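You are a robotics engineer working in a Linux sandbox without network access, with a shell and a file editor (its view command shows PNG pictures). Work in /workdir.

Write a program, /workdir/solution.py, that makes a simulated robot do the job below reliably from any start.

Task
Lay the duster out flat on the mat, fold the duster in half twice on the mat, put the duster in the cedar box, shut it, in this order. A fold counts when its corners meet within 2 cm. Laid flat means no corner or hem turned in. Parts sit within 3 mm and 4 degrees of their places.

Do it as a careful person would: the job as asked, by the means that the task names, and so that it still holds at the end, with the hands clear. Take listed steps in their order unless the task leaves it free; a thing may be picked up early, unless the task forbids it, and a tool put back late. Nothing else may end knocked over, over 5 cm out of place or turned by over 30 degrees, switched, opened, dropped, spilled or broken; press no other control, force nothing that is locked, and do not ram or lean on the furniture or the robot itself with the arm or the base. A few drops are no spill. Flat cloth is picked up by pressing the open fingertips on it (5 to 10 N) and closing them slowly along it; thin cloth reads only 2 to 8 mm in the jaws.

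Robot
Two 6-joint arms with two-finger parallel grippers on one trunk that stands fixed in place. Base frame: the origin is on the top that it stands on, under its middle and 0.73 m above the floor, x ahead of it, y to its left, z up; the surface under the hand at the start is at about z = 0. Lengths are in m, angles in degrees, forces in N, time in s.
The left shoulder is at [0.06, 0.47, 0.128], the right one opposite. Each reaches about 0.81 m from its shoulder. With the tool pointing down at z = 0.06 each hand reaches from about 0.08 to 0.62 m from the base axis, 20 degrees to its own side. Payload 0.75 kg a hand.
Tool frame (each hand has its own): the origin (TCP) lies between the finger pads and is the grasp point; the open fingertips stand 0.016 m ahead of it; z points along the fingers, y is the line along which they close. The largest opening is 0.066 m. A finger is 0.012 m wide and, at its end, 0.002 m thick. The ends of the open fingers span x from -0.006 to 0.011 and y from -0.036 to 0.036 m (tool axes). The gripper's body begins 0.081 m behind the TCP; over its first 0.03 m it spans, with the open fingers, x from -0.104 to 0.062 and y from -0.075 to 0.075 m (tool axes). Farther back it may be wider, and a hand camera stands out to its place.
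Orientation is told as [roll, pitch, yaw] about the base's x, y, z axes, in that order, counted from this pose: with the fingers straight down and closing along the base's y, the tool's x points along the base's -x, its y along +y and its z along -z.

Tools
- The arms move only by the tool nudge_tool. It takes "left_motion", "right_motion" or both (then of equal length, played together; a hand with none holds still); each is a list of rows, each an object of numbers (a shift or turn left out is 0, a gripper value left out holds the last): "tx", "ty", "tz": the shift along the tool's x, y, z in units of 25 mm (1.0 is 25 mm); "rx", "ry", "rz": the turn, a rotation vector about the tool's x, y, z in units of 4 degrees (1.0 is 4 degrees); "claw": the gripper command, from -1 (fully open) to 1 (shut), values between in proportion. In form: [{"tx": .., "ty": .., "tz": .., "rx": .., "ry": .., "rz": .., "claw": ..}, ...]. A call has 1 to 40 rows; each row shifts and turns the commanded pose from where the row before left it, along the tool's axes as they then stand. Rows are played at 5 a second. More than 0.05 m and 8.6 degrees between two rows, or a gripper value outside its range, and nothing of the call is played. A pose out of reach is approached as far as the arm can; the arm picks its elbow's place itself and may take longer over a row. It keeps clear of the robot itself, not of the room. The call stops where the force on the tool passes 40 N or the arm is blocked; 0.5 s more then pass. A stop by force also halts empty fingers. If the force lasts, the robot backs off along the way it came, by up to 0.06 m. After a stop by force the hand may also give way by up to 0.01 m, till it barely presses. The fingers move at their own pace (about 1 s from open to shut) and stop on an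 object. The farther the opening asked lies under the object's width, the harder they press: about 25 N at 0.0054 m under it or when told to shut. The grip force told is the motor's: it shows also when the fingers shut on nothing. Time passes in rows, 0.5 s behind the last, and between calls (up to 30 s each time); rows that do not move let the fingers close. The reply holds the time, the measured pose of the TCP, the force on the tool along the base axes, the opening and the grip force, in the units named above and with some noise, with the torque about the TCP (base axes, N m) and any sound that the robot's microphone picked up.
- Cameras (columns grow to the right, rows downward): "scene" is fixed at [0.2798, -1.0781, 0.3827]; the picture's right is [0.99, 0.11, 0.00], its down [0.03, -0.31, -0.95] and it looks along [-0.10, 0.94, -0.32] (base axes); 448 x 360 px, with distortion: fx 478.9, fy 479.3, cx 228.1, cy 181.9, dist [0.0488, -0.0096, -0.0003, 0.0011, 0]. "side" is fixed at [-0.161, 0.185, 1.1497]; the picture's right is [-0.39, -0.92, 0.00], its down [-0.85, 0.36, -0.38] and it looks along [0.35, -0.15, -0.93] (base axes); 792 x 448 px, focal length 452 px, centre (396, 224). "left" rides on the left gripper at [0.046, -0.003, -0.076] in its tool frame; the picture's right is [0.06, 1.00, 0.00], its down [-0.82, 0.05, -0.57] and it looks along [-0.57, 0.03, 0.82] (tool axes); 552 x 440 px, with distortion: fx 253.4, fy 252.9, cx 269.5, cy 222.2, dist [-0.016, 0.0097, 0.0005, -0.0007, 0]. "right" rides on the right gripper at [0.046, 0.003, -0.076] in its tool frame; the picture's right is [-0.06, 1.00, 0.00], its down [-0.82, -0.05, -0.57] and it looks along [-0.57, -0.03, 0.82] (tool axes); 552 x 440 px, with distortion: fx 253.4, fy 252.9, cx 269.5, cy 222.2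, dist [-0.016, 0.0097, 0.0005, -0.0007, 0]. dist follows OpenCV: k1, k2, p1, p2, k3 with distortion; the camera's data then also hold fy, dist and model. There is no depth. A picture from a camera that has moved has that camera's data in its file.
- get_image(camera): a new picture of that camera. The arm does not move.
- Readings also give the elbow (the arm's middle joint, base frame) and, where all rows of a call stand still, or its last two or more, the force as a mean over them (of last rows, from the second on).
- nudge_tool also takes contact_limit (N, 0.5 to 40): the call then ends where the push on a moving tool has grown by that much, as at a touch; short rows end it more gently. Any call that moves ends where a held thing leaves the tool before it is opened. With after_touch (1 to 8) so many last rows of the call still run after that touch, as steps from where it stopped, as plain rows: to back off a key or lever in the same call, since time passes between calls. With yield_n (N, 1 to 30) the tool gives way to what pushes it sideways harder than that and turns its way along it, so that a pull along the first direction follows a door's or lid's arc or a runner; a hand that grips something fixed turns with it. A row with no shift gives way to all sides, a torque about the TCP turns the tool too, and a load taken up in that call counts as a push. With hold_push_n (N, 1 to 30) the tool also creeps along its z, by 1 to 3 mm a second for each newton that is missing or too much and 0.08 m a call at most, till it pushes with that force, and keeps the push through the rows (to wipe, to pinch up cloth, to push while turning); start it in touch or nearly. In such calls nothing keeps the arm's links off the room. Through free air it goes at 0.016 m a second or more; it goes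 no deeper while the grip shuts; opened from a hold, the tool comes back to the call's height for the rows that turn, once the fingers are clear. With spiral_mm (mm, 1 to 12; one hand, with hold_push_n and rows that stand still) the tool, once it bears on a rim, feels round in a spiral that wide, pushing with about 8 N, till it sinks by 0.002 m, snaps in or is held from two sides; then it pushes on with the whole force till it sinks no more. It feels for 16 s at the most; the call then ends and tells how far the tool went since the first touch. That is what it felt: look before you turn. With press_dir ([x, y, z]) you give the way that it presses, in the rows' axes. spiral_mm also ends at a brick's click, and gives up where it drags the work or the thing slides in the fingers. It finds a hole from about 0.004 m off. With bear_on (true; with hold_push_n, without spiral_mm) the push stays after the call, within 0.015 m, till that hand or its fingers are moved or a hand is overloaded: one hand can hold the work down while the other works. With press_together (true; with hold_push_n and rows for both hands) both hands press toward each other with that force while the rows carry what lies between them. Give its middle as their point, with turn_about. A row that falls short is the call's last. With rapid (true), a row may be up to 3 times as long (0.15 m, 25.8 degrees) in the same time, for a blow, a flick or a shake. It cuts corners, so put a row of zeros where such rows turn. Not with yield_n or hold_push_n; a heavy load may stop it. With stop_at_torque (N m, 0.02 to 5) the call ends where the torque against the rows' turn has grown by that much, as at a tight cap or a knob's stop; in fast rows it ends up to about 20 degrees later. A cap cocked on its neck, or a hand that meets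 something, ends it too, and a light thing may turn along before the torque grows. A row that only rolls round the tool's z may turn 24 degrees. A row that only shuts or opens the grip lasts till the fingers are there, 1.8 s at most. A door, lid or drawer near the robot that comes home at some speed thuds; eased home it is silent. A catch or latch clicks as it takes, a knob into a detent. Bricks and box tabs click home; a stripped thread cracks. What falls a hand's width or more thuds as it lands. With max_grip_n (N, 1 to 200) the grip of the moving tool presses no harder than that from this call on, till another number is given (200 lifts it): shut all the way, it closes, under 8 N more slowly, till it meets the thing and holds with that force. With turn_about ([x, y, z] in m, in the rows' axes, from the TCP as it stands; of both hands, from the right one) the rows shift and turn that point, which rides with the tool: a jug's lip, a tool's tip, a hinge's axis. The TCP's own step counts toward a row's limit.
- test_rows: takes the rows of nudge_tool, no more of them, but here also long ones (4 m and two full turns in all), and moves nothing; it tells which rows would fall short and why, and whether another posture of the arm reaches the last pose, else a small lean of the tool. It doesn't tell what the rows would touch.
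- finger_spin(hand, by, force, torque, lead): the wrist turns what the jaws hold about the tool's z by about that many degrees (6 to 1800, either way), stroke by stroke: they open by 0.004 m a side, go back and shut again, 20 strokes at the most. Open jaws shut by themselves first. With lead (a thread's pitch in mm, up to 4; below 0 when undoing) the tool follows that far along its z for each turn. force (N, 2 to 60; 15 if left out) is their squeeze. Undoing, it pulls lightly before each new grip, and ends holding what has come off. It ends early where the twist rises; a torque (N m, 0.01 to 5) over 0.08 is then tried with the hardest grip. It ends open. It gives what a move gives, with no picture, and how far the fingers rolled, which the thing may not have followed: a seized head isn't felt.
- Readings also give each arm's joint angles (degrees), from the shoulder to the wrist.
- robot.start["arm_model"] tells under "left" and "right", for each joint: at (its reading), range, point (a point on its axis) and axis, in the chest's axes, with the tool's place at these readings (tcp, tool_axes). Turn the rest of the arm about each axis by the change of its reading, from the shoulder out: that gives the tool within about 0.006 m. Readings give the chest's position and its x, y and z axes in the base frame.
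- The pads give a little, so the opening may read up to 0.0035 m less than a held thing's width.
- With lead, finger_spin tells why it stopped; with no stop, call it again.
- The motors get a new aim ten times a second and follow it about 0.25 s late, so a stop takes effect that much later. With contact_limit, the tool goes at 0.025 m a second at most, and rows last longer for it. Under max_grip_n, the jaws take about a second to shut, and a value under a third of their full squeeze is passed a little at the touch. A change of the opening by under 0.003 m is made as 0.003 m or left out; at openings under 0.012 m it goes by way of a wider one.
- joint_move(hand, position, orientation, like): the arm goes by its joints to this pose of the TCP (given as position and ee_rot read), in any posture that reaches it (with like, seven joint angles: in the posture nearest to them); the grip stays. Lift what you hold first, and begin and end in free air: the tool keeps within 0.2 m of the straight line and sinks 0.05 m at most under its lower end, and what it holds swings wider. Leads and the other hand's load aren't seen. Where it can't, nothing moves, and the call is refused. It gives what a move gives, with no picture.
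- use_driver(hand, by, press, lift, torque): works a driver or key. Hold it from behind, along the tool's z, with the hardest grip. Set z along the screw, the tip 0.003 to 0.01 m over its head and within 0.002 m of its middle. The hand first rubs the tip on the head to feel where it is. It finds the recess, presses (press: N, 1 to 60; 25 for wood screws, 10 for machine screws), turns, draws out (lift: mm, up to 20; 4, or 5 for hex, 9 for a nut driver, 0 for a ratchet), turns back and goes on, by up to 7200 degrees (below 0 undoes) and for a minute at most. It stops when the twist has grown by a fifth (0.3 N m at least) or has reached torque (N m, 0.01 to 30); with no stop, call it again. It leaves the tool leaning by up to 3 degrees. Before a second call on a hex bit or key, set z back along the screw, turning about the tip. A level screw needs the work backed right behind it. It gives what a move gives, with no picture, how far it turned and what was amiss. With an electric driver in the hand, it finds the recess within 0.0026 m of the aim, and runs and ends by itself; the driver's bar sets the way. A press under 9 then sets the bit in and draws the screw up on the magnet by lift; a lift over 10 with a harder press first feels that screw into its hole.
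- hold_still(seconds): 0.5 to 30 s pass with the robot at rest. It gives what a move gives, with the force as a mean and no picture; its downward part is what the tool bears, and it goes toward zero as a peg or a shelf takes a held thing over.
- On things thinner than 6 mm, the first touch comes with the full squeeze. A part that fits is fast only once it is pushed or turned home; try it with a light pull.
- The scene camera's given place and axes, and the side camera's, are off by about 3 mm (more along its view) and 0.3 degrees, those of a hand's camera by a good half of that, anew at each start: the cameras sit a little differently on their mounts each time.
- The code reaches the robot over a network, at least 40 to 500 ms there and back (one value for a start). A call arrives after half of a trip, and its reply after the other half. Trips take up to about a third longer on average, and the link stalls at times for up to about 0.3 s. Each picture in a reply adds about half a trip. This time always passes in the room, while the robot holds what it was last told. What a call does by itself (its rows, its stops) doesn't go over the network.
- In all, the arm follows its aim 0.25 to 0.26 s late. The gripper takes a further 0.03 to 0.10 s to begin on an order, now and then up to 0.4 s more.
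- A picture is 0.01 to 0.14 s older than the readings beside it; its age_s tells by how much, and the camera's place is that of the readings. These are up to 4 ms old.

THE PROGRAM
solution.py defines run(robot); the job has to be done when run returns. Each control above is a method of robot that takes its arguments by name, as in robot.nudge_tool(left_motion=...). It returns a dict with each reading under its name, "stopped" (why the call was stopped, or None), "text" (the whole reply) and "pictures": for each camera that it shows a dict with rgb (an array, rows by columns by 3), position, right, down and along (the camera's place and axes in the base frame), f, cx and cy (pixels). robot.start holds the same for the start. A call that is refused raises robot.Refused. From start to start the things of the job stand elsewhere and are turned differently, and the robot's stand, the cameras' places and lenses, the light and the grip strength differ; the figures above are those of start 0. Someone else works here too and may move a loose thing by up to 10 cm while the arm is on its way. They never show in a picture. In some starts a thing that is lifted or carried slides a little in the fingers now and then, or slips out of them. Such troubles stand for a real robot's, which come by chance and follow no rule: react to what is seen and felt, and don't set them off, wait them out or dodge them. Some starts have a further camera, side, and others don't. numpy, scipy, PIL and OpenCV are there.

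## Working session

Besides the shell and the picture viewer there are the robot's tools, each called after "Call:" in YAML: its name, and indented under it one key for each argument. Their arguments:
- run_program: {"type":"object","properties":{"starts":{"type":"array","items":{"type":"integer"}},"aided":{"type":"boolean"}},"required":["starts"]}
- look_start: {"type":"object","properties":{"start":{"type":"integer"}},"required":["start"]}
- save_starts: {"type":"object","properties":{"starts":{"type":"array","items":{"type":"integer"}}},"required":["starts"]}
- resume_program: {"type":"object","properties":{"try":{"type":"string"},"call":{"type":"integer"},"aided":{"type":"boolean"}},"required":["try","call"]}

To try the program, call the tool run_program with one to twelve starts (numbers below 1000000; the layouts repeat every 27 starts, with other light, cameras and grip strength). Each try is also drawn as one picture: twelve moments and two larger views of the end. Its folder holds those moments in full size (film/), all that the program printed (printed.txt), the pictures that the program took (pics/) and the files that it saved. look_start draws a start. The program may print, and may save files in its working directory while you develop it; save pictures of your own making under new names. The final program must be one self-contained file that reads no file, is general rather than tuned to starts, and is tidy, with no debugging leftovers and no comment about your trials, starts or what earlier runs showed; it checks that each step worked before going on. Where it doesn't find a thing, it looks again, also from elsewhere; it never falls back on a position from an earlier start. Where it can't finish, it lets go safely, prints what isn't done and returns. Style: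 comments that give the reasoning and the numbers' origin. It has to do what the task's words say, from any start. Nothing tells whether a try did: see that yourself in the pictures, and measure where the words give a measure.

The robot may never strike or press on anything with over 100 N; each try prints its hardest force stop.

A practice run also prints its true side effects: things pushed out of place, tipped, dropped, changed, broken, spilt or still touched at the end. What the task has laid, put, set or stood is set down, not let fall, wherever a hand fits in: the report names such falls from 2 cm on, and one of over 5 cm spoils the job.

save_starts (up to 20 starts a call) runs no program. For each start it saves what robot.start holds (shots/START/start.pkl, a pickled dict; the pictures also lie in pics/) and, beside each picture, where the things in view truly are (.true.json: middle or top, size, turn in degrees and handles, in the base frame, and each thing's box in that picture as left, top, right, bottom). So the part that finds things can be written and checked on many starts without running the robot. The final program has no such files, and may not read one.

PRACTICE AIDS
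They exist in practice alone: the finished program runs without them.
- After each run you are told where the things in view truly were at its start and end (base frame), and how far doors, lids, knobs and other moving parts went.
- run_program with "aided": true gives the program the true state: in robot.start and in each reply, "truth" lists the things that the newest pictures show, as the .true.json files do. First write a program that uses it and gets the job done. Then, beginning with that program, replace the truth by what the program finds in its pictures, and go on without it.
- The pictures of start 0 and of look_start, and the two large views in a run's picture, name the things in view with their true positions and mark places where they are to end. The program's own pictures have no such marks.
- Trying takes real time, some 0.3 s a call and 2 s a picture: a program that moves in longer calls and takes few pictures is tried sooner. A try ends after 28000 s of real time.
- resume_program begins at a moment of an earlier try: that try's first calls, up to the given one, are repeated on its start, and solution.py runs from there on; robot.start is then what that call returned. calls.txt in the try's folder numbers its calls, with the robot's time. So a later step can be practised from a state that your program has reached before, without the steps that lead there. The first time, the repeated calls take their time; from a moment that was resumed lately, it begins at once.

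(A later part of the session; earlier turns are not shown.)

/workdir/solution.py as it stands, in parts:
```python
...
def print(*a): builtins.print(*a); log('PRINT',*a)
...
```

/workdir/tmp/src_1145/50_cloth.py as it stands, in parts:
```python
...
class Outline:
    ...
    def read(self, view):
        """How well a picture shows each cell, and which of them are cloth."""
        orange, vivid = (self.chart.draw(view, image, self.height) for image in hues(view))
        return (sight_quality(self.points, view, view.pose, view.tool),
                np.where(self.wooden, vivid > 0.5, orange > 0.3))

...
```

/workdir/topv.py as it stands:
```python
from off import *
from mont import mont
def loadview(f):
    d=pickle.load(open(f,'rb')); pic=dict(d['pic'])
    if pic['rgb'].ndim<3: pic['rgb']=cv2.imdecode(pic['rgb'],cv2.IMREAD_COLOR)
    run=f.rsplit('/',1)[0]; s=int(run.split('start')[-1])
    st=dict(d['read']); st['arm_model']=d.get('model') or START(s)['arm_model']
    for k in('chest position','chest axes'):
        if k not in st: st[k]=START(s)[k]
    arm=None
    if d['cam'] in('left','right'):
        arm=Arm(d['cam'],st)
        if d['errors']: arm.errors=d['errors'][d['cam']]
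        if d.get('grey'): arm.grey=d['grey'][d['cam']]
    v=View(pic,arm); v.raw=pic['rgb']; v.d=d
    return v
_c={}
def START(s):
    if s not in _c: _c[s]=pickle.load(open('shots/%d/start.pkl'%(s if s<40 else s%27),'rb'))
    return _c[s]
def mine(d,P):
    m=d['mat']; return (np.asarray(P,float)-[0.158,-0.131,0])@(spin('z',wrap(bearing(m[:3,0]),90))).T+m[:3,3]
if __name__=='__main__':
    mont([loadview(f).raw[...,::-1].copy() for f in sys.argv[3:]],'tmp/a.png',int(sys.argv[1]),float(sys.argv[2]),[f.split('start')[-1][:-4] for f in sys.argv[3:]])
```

View /workdir/tmp/a.png

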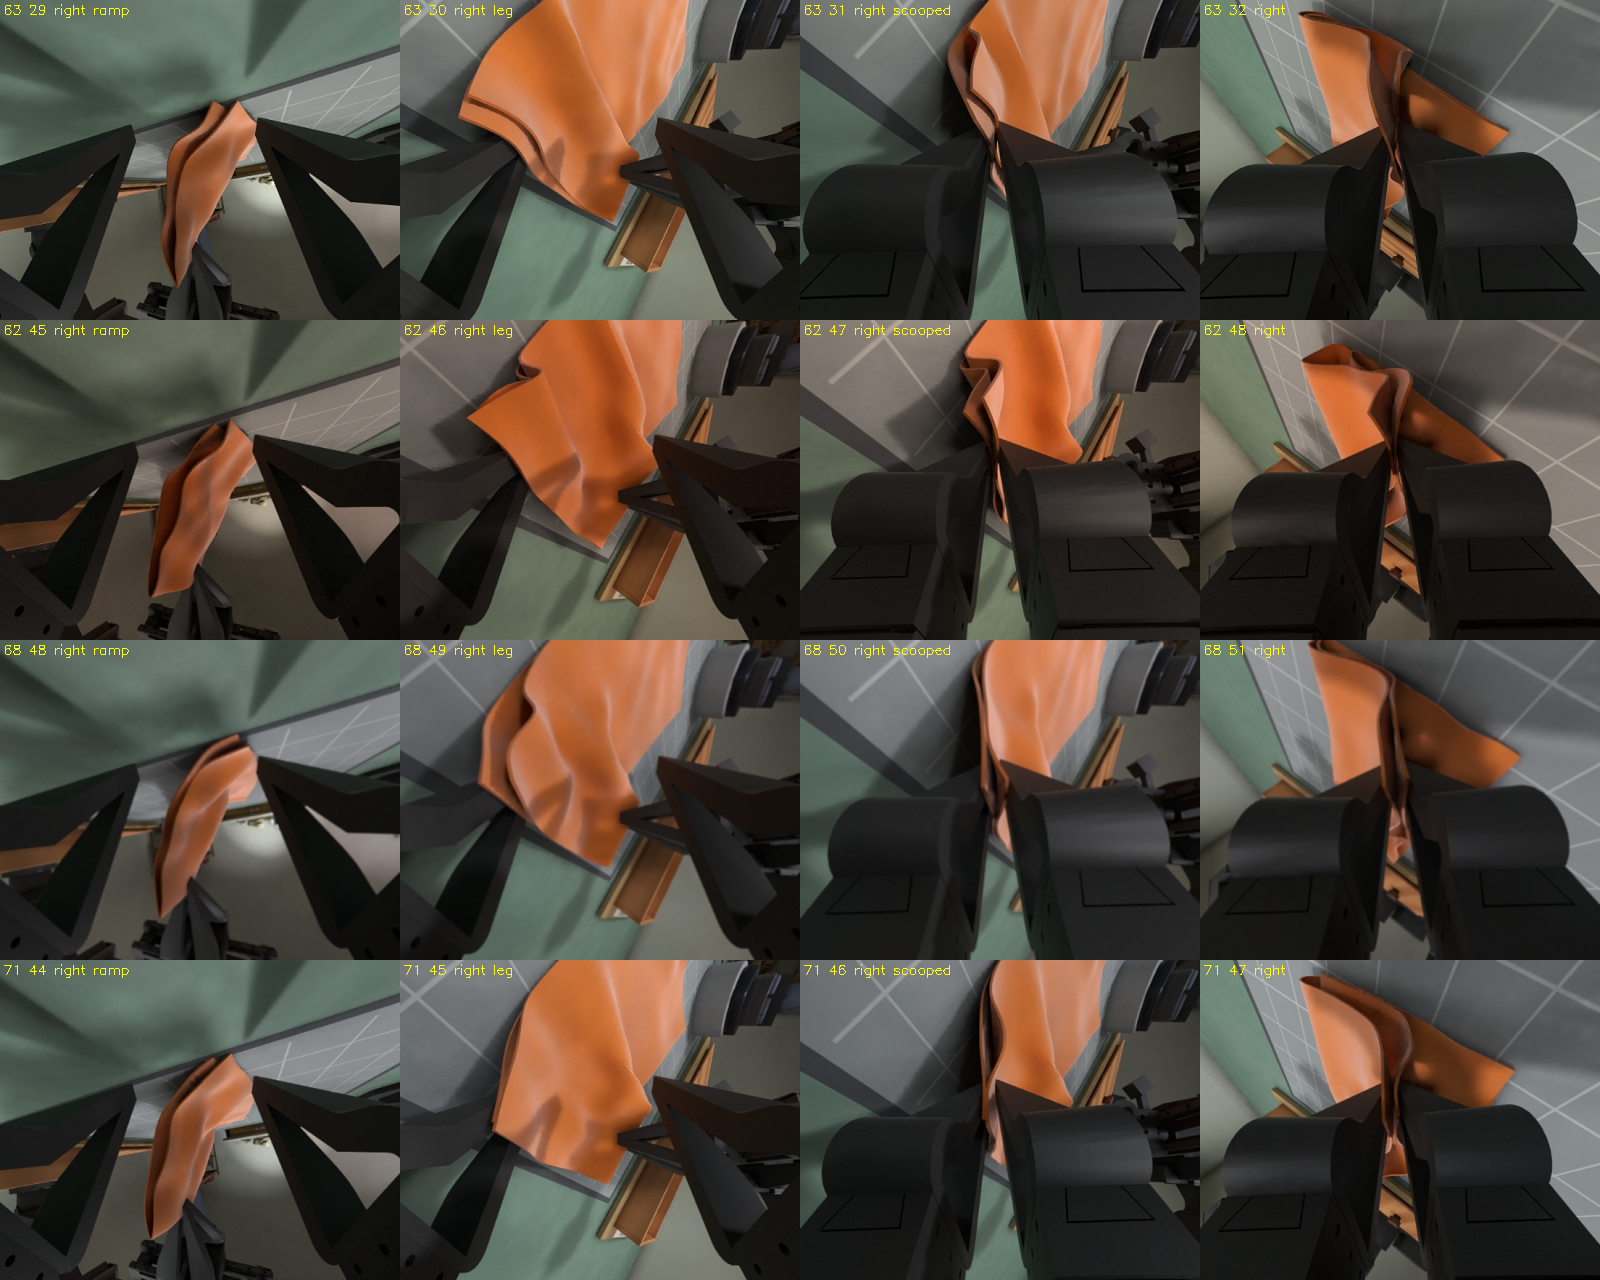

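```bash
cd /workdir && cat sheet.py | head -50; cat > tmp/top.py <<'EOF'
# top.py RUN tag size cols : top-down charts of the outlines with a tag, with true corners
import sys,glob,pickle,cv2,numpy as np
exec(open('/workdir/solution.py').read().split('import os, pickle')[0])
run,tag,size,cols=sys.argv[1],sys.argv[2],float(sys.argv[3]),int(sys.argv[4])
print(run,tag)
EOF
cat src/30_view.py src/50_cloth.py
```

```text
# sheet.py RUN cols size start... : one row (or more) per start
from outv import *
run,cols,size=sys.argv[1],int(sys.argv[2]),float(sys.argv[3]); ims=[];labs=[]
ds=sorted(glob.glob('runs/%s_start*'%run),key=lambda d:int(d.split('start')[-1]))
for d in ds:
    if sys.argv[4:] and d.split('start')[-1] not in sys.argv[4:]: continue
    r=[outim(f,size,1590//cols) for f in sorted(glob.glob(d+'/out*.pkl'))]
    ims+=[x[0] for x in r]; labs+=[x[1] for x in r]
    while len(ims)%cols: ims.append(ims[-1]*0); labs.append('')
mont(ims,'tmp/a.png',cols,1,labs)
# ---------------------------------------------------------------- pictures

def sample(image, pixels):
    """The image's values at an array of (column, row) places; NaN outside of it."""
    flat = pixels.reshape(-1, 2).astype(np.float32)
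    count = len(flat)
    flat = np.vstack([flat, np.zeros((-count % 1000, 2), np.float32)]).reshape(-1, 1000, 2)
    values = cv2.remap(image, flat, None, cv2.INTER_LINEAR, borderValue=(np.nan,) * 3)
    return values.reshape(-1, *image.shape[2:])[:count].reshape(pixels.shape[:-1] + image.shape[2:])


def disc(radius):
    return cv2.getStructuringElement(cv2.MORPH_ELLIPSE, (2 * radius + 1,) * 2)


def grow(mask, radius):
    return cv2.dilate(mask.astype(np.uint8), disc(radius)) > 0


def shrink(mask, radius):
    return ~grow(~mask, radius)


def blur(image, sigma):
    return cv2.GaussianBlur(image.astype(np.float32), (0, 0), sigma)


class View:
    """A picture with its camera's true pose."""

    def __init__(self, picture, arm=None):
        self.rgb = blur(picture["rgb"], 0.7)
        self.focal = vec(picture["f"], picture.get("fy", picture["f"]))
        self.middle = vec(picture["cx"], picture["cy"])
        self.distortion = vec(picture.get("dist", np.zeros(5)))
        left, _, right = np.linalg.svd(np.array([picture[k] for k in ("right", "down", "along")]).T)
        self.told = self.pose = pose_of(picture["position"], left @ right)
        self.arm = arm
        if arm is not None:
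            self.angles, self.tool = arm.angles, arm.pose
            self.pose = arm.camera_pose(self.angles, self.told)

    def project(self, points, pose=None):
        pose = self.pose if pose is None else pose
        q = (points - pose[:3, 3]) @ pose[:3, :3]
        x, y = (q[..., i] / np.maximum(q[..., 2], 1e-3) for i in (0, 1))
        r2 = np.minimum(x * x + y * y, 3.0)     # the lens model holds within the picture only
        k1, k2, p1, p2, k3 = self.distortion
        k = 1 + r2 * (k1 + r2 * (k2 + r2 * k3))
        bent = np.stack([x * k + 2 * p1 * x * y + p2 * (r2 + 2 * x * x),
                         y * k + 2 * p2 * x * y + p1 * (r2 + 2 * y * y)], -1)
        pixels = np.clip(bent * self.focal + self.middle, -1e4, 1e4)
        return np.where(q[..., 2:] > 1e-3, pixels, -1e4)

    def rays(self, pixels):
        """Directions in the camera's own axes."""
        K = np.array([[self.focal[0], 0, self.middle[0]], [0, self.focal[1], self.middle[1]], [0, 0, 1]])
        flat = cv2.undistortPoints(np.asarray(pixels, float).reshape(-1, 1, 2), K, self.distortion)
        return np.c_[flat.reshape(-1, 2), np.ones(len(flat))]

    def on_level(self, pixels, height=0.0):
        return hit_level(self.pose, self.rays(pixels), height)


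def hit_level(pose, rays, height=0.0):
    """Where a camera's rays meet the level at this height."""
    rays = rays @ pose[:3, :3].T
    return pose[:3, 3] + rays * ((height - pose[2, 3]) / np.minimum(rays[:, 2:], -1e-3))


class Chart:
    """A square map of the bench seen from above: rows run along x and columns along y."""

    def __init__(self, middle, size, cell):
        self.cell = cell
        self.origin = np.asarray(middle[:2], float) - size / 2
        steps = np.arange(round(size / cell) + 1) * cell
        self.places = self.origin + np.stack(np.meshgrid(steps, steps, indexing="ij"), -1)

    def draw(self, view, image, height=0.0, pose=None):
        points = np.dstack([self.places, np.full(self.places.shape[:2], height)])
        return sample(image.astype(np.float32), view.project(points, pose))

    def at(self, layer, places):
        return sample(layer.astype(np.float32), ((places - self.origin) / self.cell)[..., ::-1])
# ---------------------------------------------------------------- seeing the duster

SIDE = 0.27     # the duster's edge
# Its outline along x and y: flat, folded once and folded twice.
SQUARE, STRIP, PACKET = (SIDE, SIDE), (SIDE, SIDE / 2), (SIDE / 2, SIDE / 2)
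ORANGE = 0.55   # what hues() gives halfway across its edge


def behind_fingers(points, camera, tool):
    """Which of these points the open fingers hide from their own hand's camera."""
    eye = (inverse(tool) @ camera)[:3, 3]
    rays = (points - camera[:3, 3]) @ tool[:3, :3]
    share = (np.sign(rays[..., 1]) * FULL_OPENING / 2 - eye[1]) / (rays[..., 1] + 1e-9)
    x, back = eye[0] + share * rays[..., 0], TIP_AHEAD - eye[2] - share * rays[..., 2]
    # A finger's inner face is a triangle that widens toward the palm; 4 mm are added all round.
    return (back > -0.004) & (x < 0.013 + 0.32 * back) & ((x > -0.005 - 0.2 * back) | (back > 0.06))


def sight_quality(points, view, camera, tool):
    """How steeply a hand's camera looks down on these points; 0 where it does not see them."""
    pixels = view.project(points, camera)
    inside = np.all((pixels > 3) & (pixels < np.array(view.rgb.shape[1::-1]) - 4), axis=-1)
    steep = (camera[2, 3] - points[..., 2]) / np.linalg.norm(points - camera[:3, 3], axis=-1)
    return np.where(inside & (steep > 0.6) & ~behind_fingers(points, camera, tool), steep, 0)


def hues(view):
    """Two images: how orange each pixel is, and whether it is too vivid to be cedar.

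    With the mat taken as grey, the log of red over blue is 1.4 on the duster, and still 1.1 where
    its red is overexposed.  Green over blue tells it from the wood, but for the box's dim walls.
    """
    red, green, blue = np.moveaxis((view.rgb + 3) / view.arm.grey, 2, 0)
    bright = (red - blue > 0.8) | (view.rgb[..., 0] > 245)
    return np.log(red / blue), (np.log(green / blue) > 0.58) & bright


class Outline:
    """The duster as seen from above, put together from several pictures."""

    CELL = 0.002

    def __init__(self, middle, height, wooden):
        self.chart, self.height = Chart(middle, 1.0, self.CELL), height
        self.points = np.dstack([self.chart.places, np.full(self.chart.places.shape[:2], height)])
        self.wooden = wooden(self.chart.places)
        self.quality = np.zeros(self.wooden.shape)
        self.orange = np.zeros(self.wooden.shape, bool)
        self.mask = None

    def add(self, view):
        """Takes over the cells that this picture shows more steeply than those before it."""
        quality = sight_quality(self.points, view, view.pose, view.tool)
        orange, vivid = (self.chart.draw(view, image, self.height) for image in hues(view))
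        orange = np.where(self.wooden, vivid > 0.5, orange > ORANGE)
        self.orange = np.where(quality > self.quality, orange, self.orange)
        self.quality = np.maximum(quality, self.quality)
        cloth = grow(shrink(self.orange, 1), 1)
        # Parts that a finger cuts apart in the picture still belong together.
        labels, count = ndimage.label(cloth | (grow(cloth, 20) & (self.quality == 0)))
        sizes = np.bincount(labels[cloth], minlength=count + 1)
        big_enough = sizes.max() * self.CELL ** 2 > 0.03 * SIDE ** 2
        self.mask = ndimage.binary_fill_holes(cloth & (labels == sizes.argmax())) if big_enough else None

    def unseen(self):
        """Points that may be cloth and have not been in a picture."""
        blank = (self.quality == 0) & ~self.mask
        return self.points[blank & grow(blank & grow(self.mask, 2), 20)]

    def close(self):
        """Traces the rim in steps of 2 mm, anticlockwise."""
        contours = cv2.findContours(self.mask.astype(np.uint8), cv2.RETR_EXTERNAL, cv2.CHAIN_APPROX_NONE)[0]
        rim = self.chart.places[tuple(max(contours, key=len)[:, 0, ::-1].T)]
        rim = ndimage.gaussian_filter1d(rim, 0.8, axis=0, mode="wrap")
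        if cv2.contourArea(rim.astype(np.float32), oriented=True) < 0:
            rim = rim[::-1]
        rim = np.vstack([rim, rim[:1]])
        way = np.r_[0, np.cumsum(np.linalg.norm(np.diff(rim, axis=0), axis=1))]
        steps = np.arange(0, way[-1], self.CELL)
        self.rim = np.stack([np.interp(steps, way, rim[:, axis]) for axis in (0, 1)], 1)
        self.middle = self.chart.places[self.mask].mean(0)
        self.openness = self.mask.sum() * self.CELL ** 2 / SIDE ** 2
        self.depth = ndimage.distance_transform_edt(self.mask) * self.CELL
        return self

    def inside(self, places):
        """How far these places lie inside the rim."""
        return self.chart.at(self.depth, np.asarray(places, float))

    def angles(self, length):
        """The inner angle at each point of the rim, between chords of this length."""
        ahead, behind = (np.roll(self.rim, by * round(length / self.CELL), 0) - self.rim for by in (-1, 1))
        return np.degrees(np.angle((behind @ [1, 1j]) / (ahead @ [1, 1j]))) % 360

    def corners(self):
        """The indices of the rim's outward corners."""
        angles = (self.angles(0.012) + self.angles(0.026)) / 2
        sharpest = angles == ndimage.minimum_filter1d(angles, 17, mode="wrap")
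        return np.flatnonzero(sharpest & (angles < 150))

    def stretch_of_rim(self, first, last):
        return self.rim[(first + np.arange((last - first) % len(self.rim) + 1)) % len(self.rim)]

    def hems(self):
        """Straight runs of the rim that may be whole hems, as (doubt, first index, last index)."""
        corners, found = self.corners(), []
        # A clean corner is square both close up and farther in; a pleated one is a narrow tail.
        skew = (np.abs(self.angles(0.026) - 90) + np.abs(self.angles(0.06) - 90)) / 2
        for first in corners:
            for last in corners:
                run = self.stretch_of_rim(first, last)
                length = norm(run[-1] - run[0])
                if not 0.6 * SIDE < length < 1.08 * SIDE or len(run) * self.CELL > 1.15 * length:
                    continue
                bow = np.abs((run - run[0]) @ across(unit(run[-1] - run[0]))).max()
                # A run that goes round a further corner may pass from one layer's hem to another's.
                passed = np.count_nonzero((corners - first - 1) % len(self.rim) < len(run) - 2)
                doubt = abs(length - SIDE) / 0.025 + bow / 0.015 + skew[[first, last]].sum() / 45 + 2.5 * passed
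                found.append((float(doubt), first, last))
        return sorted(found)


class Quad:
    """Four straight sides fitted to an outline; its corners run anticlockwise from the near right."""

    def __init__(self, outline):
        self.outline, rim = outline, outline.rim
        corners = cv2.boxPoints(cv2.minAreaRect((rim * 1000).astype(np.float32))).astype(float) / 1000
        corners = np.array(sorted(corners, key=lambda corner: bearing(corner - corners.mean(0))))
        for reach in (0.02, 0.012, 0.006, 0.004):
            normals, offsets = [], []
            for start, end in zip(corners, np.roll(corners, -1, 0)):
                inward = across(unit(end - start))
                share, off = (rim - start) @ (end - start) / norm(end - start) ** 2, (rim - start) @ inward
                near = (np.abs(share - 0.5) < 0.42) & (np.abs(off) < reach)
                slope, offset = np.polyfit(share[near], off[near], 1) if near.sum() > 15 else (0, 0)
                normals.append(across(unit(end - start + slope * inward)))
                offsets.append(normals[-1] @ (start + offset * inward))
            corners = np.array([np.linalg.lstsq([normals[i - 1], normals[i]], [offsets[i - 1], offsets[i]],
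                                                rcond=None)[0] for i in range(4)])
        self.corners, self.middle = corners, corners.mean(0)
        self.sides = np.linalg.norm(np.roll(corners, -1, 0) - corners, axis=1)
        self.diagonals = np.linalg.norm(corners[2:] - corners[:2], axis=1)
        # How far the cloth falls short of each corner, and how far its rim strays from the sides.
        self.blunt = np.linalg.norm(rim[:, None] - corners, axis=2).min(0)
        self.stray = np.abs((rim @ np.array(normals).T - offsets).min(1)).max()

    def at(self, ahead, left):
        """The point at these shares (0 to 1) of the way from the near side and from the right one."""
        return vec((1 - ahead) * (1 - left), ahead * (1 - left), ahead * left, (1 - ahead) * left) @ self.corners

    def is_open(self):
        """Whether the cloth lies at its full size, whatever its corners do."""
        return self.sides.min() > SIDE - 0.016 and self.blunt.max() < 0.05

    def is_flat(self):
        """A corner or hem that is turned in costs 13 mm or more: the cloth bends no tighter."""
        return (self.sides.min() > SIDE - 0.01 and self.diagonals.min() > np.sqrt(2) * SIDE - 0.016
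                and self.blunt.max() < 0.009 and self.stray < 0.009)

    def is_folded(self, length, width, arch=0.014):
        """Whether all layers lie on one oblong; corners 2 cm apart would add 1 cm or more to it.

        'arch' is how much a side may be shortened by a bulge in the cloth.
        """
        excess = self.sides - [length, width, length, width]
        return excess.max() < 0.012 and excess.min() > -arch and self.blunt.max() < 0.014 and self.stray < 0.012
```

```bash
cd /workdir && cat outv.py | head -40; fs=""; for s in 60:19 61:19 62:13 63:7 65:8 67:16 68:15 69:16 71:13; do fs="$fs runs/095_start${s%%:*}/out$(printf %03d ${s##*:}).pkl"; done; python3 outv.py 3 0.24 $fs;  grep -h "QUAD .* F2 \|QUAD .* box " runs/095_start*/log.txt | cut -c1-200
```

```text
from topv import *
def outim(f,size=0.46,px_=256):
    o=pickle.load(open(f,'rb')); run=f.rsplit('/',1)[0]; mid=(o['rim'].min(0)+o['rim'].max(0))/2; cell=size/px_; h=o['height']
    ch=Chart(mid,size,cell); P=np.dstack([ch.places,np.full(ch.places.shape[:2],h)]); Q=np.zeros(P.shape[:2]); im=np.zeros(P.shape,np.uint8)
    for n in o['looks']:
        v=loadview('%s/look%03d.pkl'%(run,n)); q=sight_quality(P,v,v.pose,v.tool); b=q>Q; Q[b]=q[b]; im[b]=np.nan_to_num(ch.draw(v,v.raw,h))[b][:,::-1]
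    px=lambda p: tuple(int(x) for x in np.round((np.asarray(p)[:2]-ch.origin)/cell)[::-1])
    for p in o['rim'][::4]:
        x,y=px(p)
        if 0<=x<im.shape[1] and 0<=y<im.shape[0]: im[y,x]=(255,255,255)
    if o['truth'] is not None:
        for i,c in enumerate(o['truth']): cv2.circle(im,px(c),3,(255,0,0),1); cv2.putText(im,str(i),(px(c)[0]+4,px(c)[1]),0,0.4,(255,0,0),1)
    for p in o.get('marks',[]): cv2.drawMarker(im,px(p),(0,0,0),cv2.MARKER_CROSS,8,1)
    return im,'%s/%d %s %.2f'%(run.split('start')[-1],int(f[-7:-4]),o['tag'],o['open']),o,px
if __name__=='__main__':
    cols=int(sys.argv[1]); r=[outim(f,float(sys.argv[2]),1590//cols) for f in sys.argv[3:]]; mont([x[0] for x in r],'tmp/a.png',cols,1,[x[1] for x in r])
QUAD 19 F2 t852 #465 open 0.27 mid [166, -93] sides [140, 136, 133, 145] diag [200, 192] blunt [11, 2, 2, 2] tip [112, 124, 105, 105] stray 9 true sides [2, 20, 4, 18] diag [21, 16] open 0.27 top 0.02
QUAD 20 box t908 #493 open 0.25 mid [282, 225] sides [133, 135, 126, 140] diag [194, 184] blunt [9, 2, 2, 3] tip [99, 115, 105, 123] stray 8 true sides [5, 13, 5, 13] diag [18, 9] open 0.26 top 0.035 
QUAD 19 F2 t937 #501 open 0.27 mid [180, -92] sides [135, 139, 138, 143] diag [199, 193] blunt [9, 2, 3, 4] tip [132, 114, 117, 126] stray 6 true sides [11, 3, 13, 3] diag [11, 14] open 0.27 top 0.02 
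QUAD 20 box t998 #532 open 0.24 mid [288, 215] sides [135, 138, 120, 136] diag [193, 181] blunt [14, 1, 3, 5] tip [128, 103, 119, 120] stray 9 true sides [12, 5, 13, 5] diag [16, 8] open 0.26 top 0.03
QUAD 13 F2 t743 #409 open 0.27 mid [160, -90] sides [129, 135, 139, 157] diag [195, 200] blunt [8, 3, 4, 20] tip [116, 105, 133, 105] stray 17 true sides [2, 31, 6, 27] diag [32, 26] open 0.27 top 0.0
QUAD 7 F2 t340 #183 open 0.28 mid [163, -95] sides [145, 136, 132, 156] diag [211, 191] blunt [23, 1, 1, 4] tip [105, 105, 105, 117] stray 17 true sides [6, 25, 5, 33] diag [29, 29] open 0.28 top 0.02
QUAD 8 F2 t395 #226 open 0.28 mid [152, -99] sides [142, 136, 134, 151] diag [202, 196] blunt [14, 2, 1, 3] tip [106, 115, 117, 113] stray 11 true sides [5, 19, 10, 27] diag [21, 23] open 0.27 top 0.0
QUAD 16 F2 t733 #466 open 0.27 mid [160, -107] sides [139, 136, 133, 149] diag [199, 194] blunt [9, 2, 1, 3] tip [119, 113, 116, 106] stray 6 true sides [17, 6, 24, 11] diag [17, 23] open 0.28 top 0.0
QUAD 15 F2 t683 #388 open 0.27 mid [173, -114] sides [136, 139, 137, 147] diag [197, 198] blunt [4, 4, 3, 7] tip [114, 117, 114, 115] stray 6 true sides [15, 2, 13, 0] diag [13, 15] open 0.27 top 0.01
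QUAD 16 F2 t815 #433 open 0.27 mid [152, -118] sides [135, 140, 136, 146] diag [205, 189] blunt [10, 4, 5, 1] tip [131, 134, 126, 99] stray 7 true sides [11, 9, 33, 19] diag [19, 27] open 0.26 top 0.0
QUAD 17 box t882 #467 open 0.23 mid [266, 214] sides [130, 133, 119, 132] diag [186, 178] blunt [11, 6, 10, 4] tip [133, 127, 129, 107] stray 21 true sides [13, 10, 36, 18] diag [23, 27] open 0.25 top
QUAD 13 F2 t623 #319 open 0.27 mid [165, -105] sides [139, 138, 133, 142] diag [197, 193] blunt [6, 3, 2, 1] tip [109, 117, 114, 105] stray 4 true sides [3, 7, 12, 15] diag [9, 15] open 0.27 top 0.025
QUAD 14 box t688 #350 open 0.25 mid [273, 215] sides [135, 137, 121, 138] diag [192, 184] blunt [9, 3, 5, 1] tip [113, 117, 135, 108] stray 7 true sides [0, 2, 15, 15] diag [2, 15] open 0.27 top 0.037
```

View /workdir/tmp/a.png

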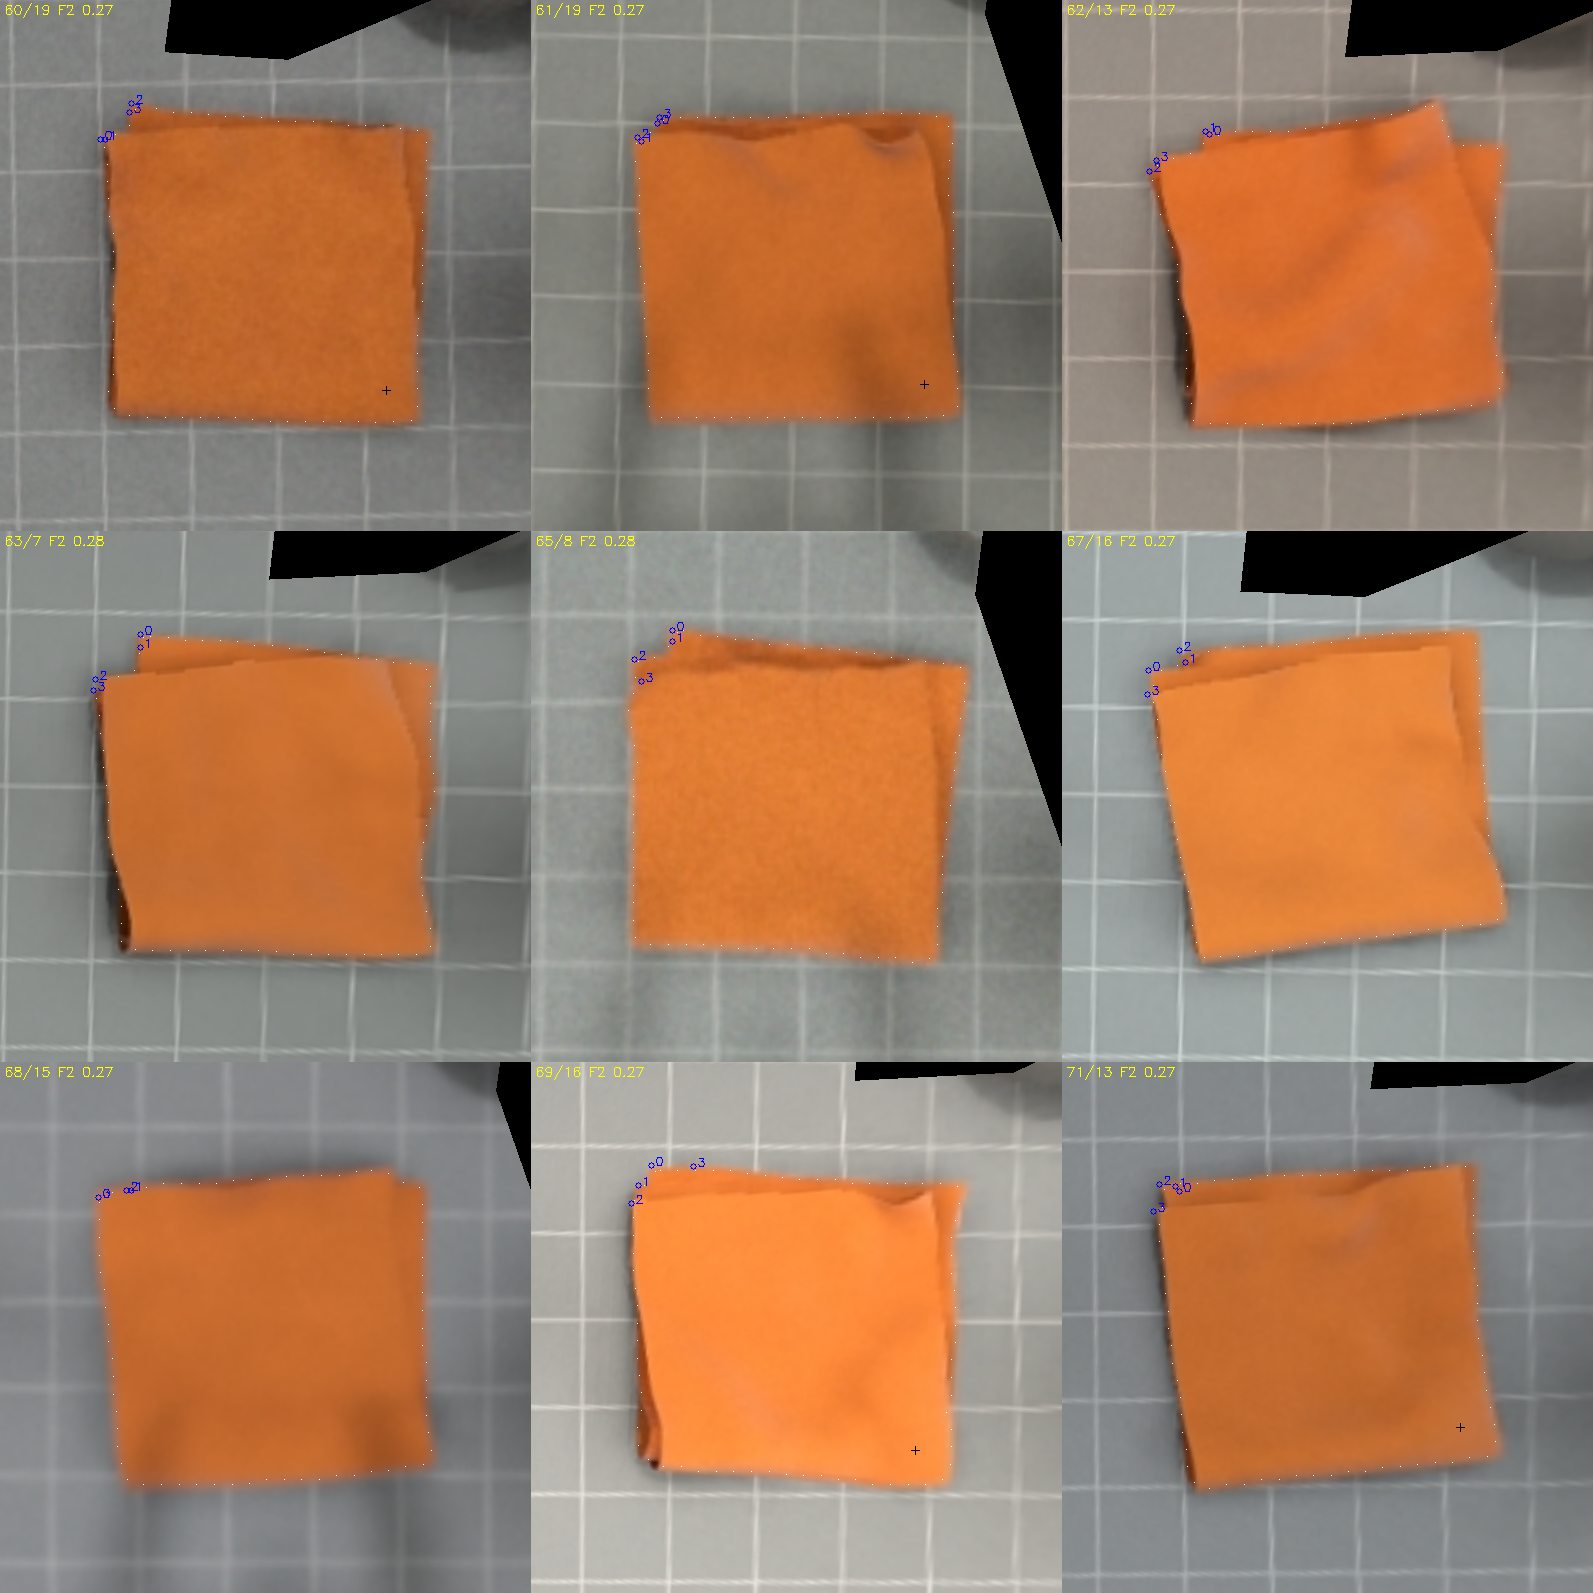

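```bash
cd /workdir && python3 sheet.py 095 6 0.42 64 66
```

```text
(no output)
```

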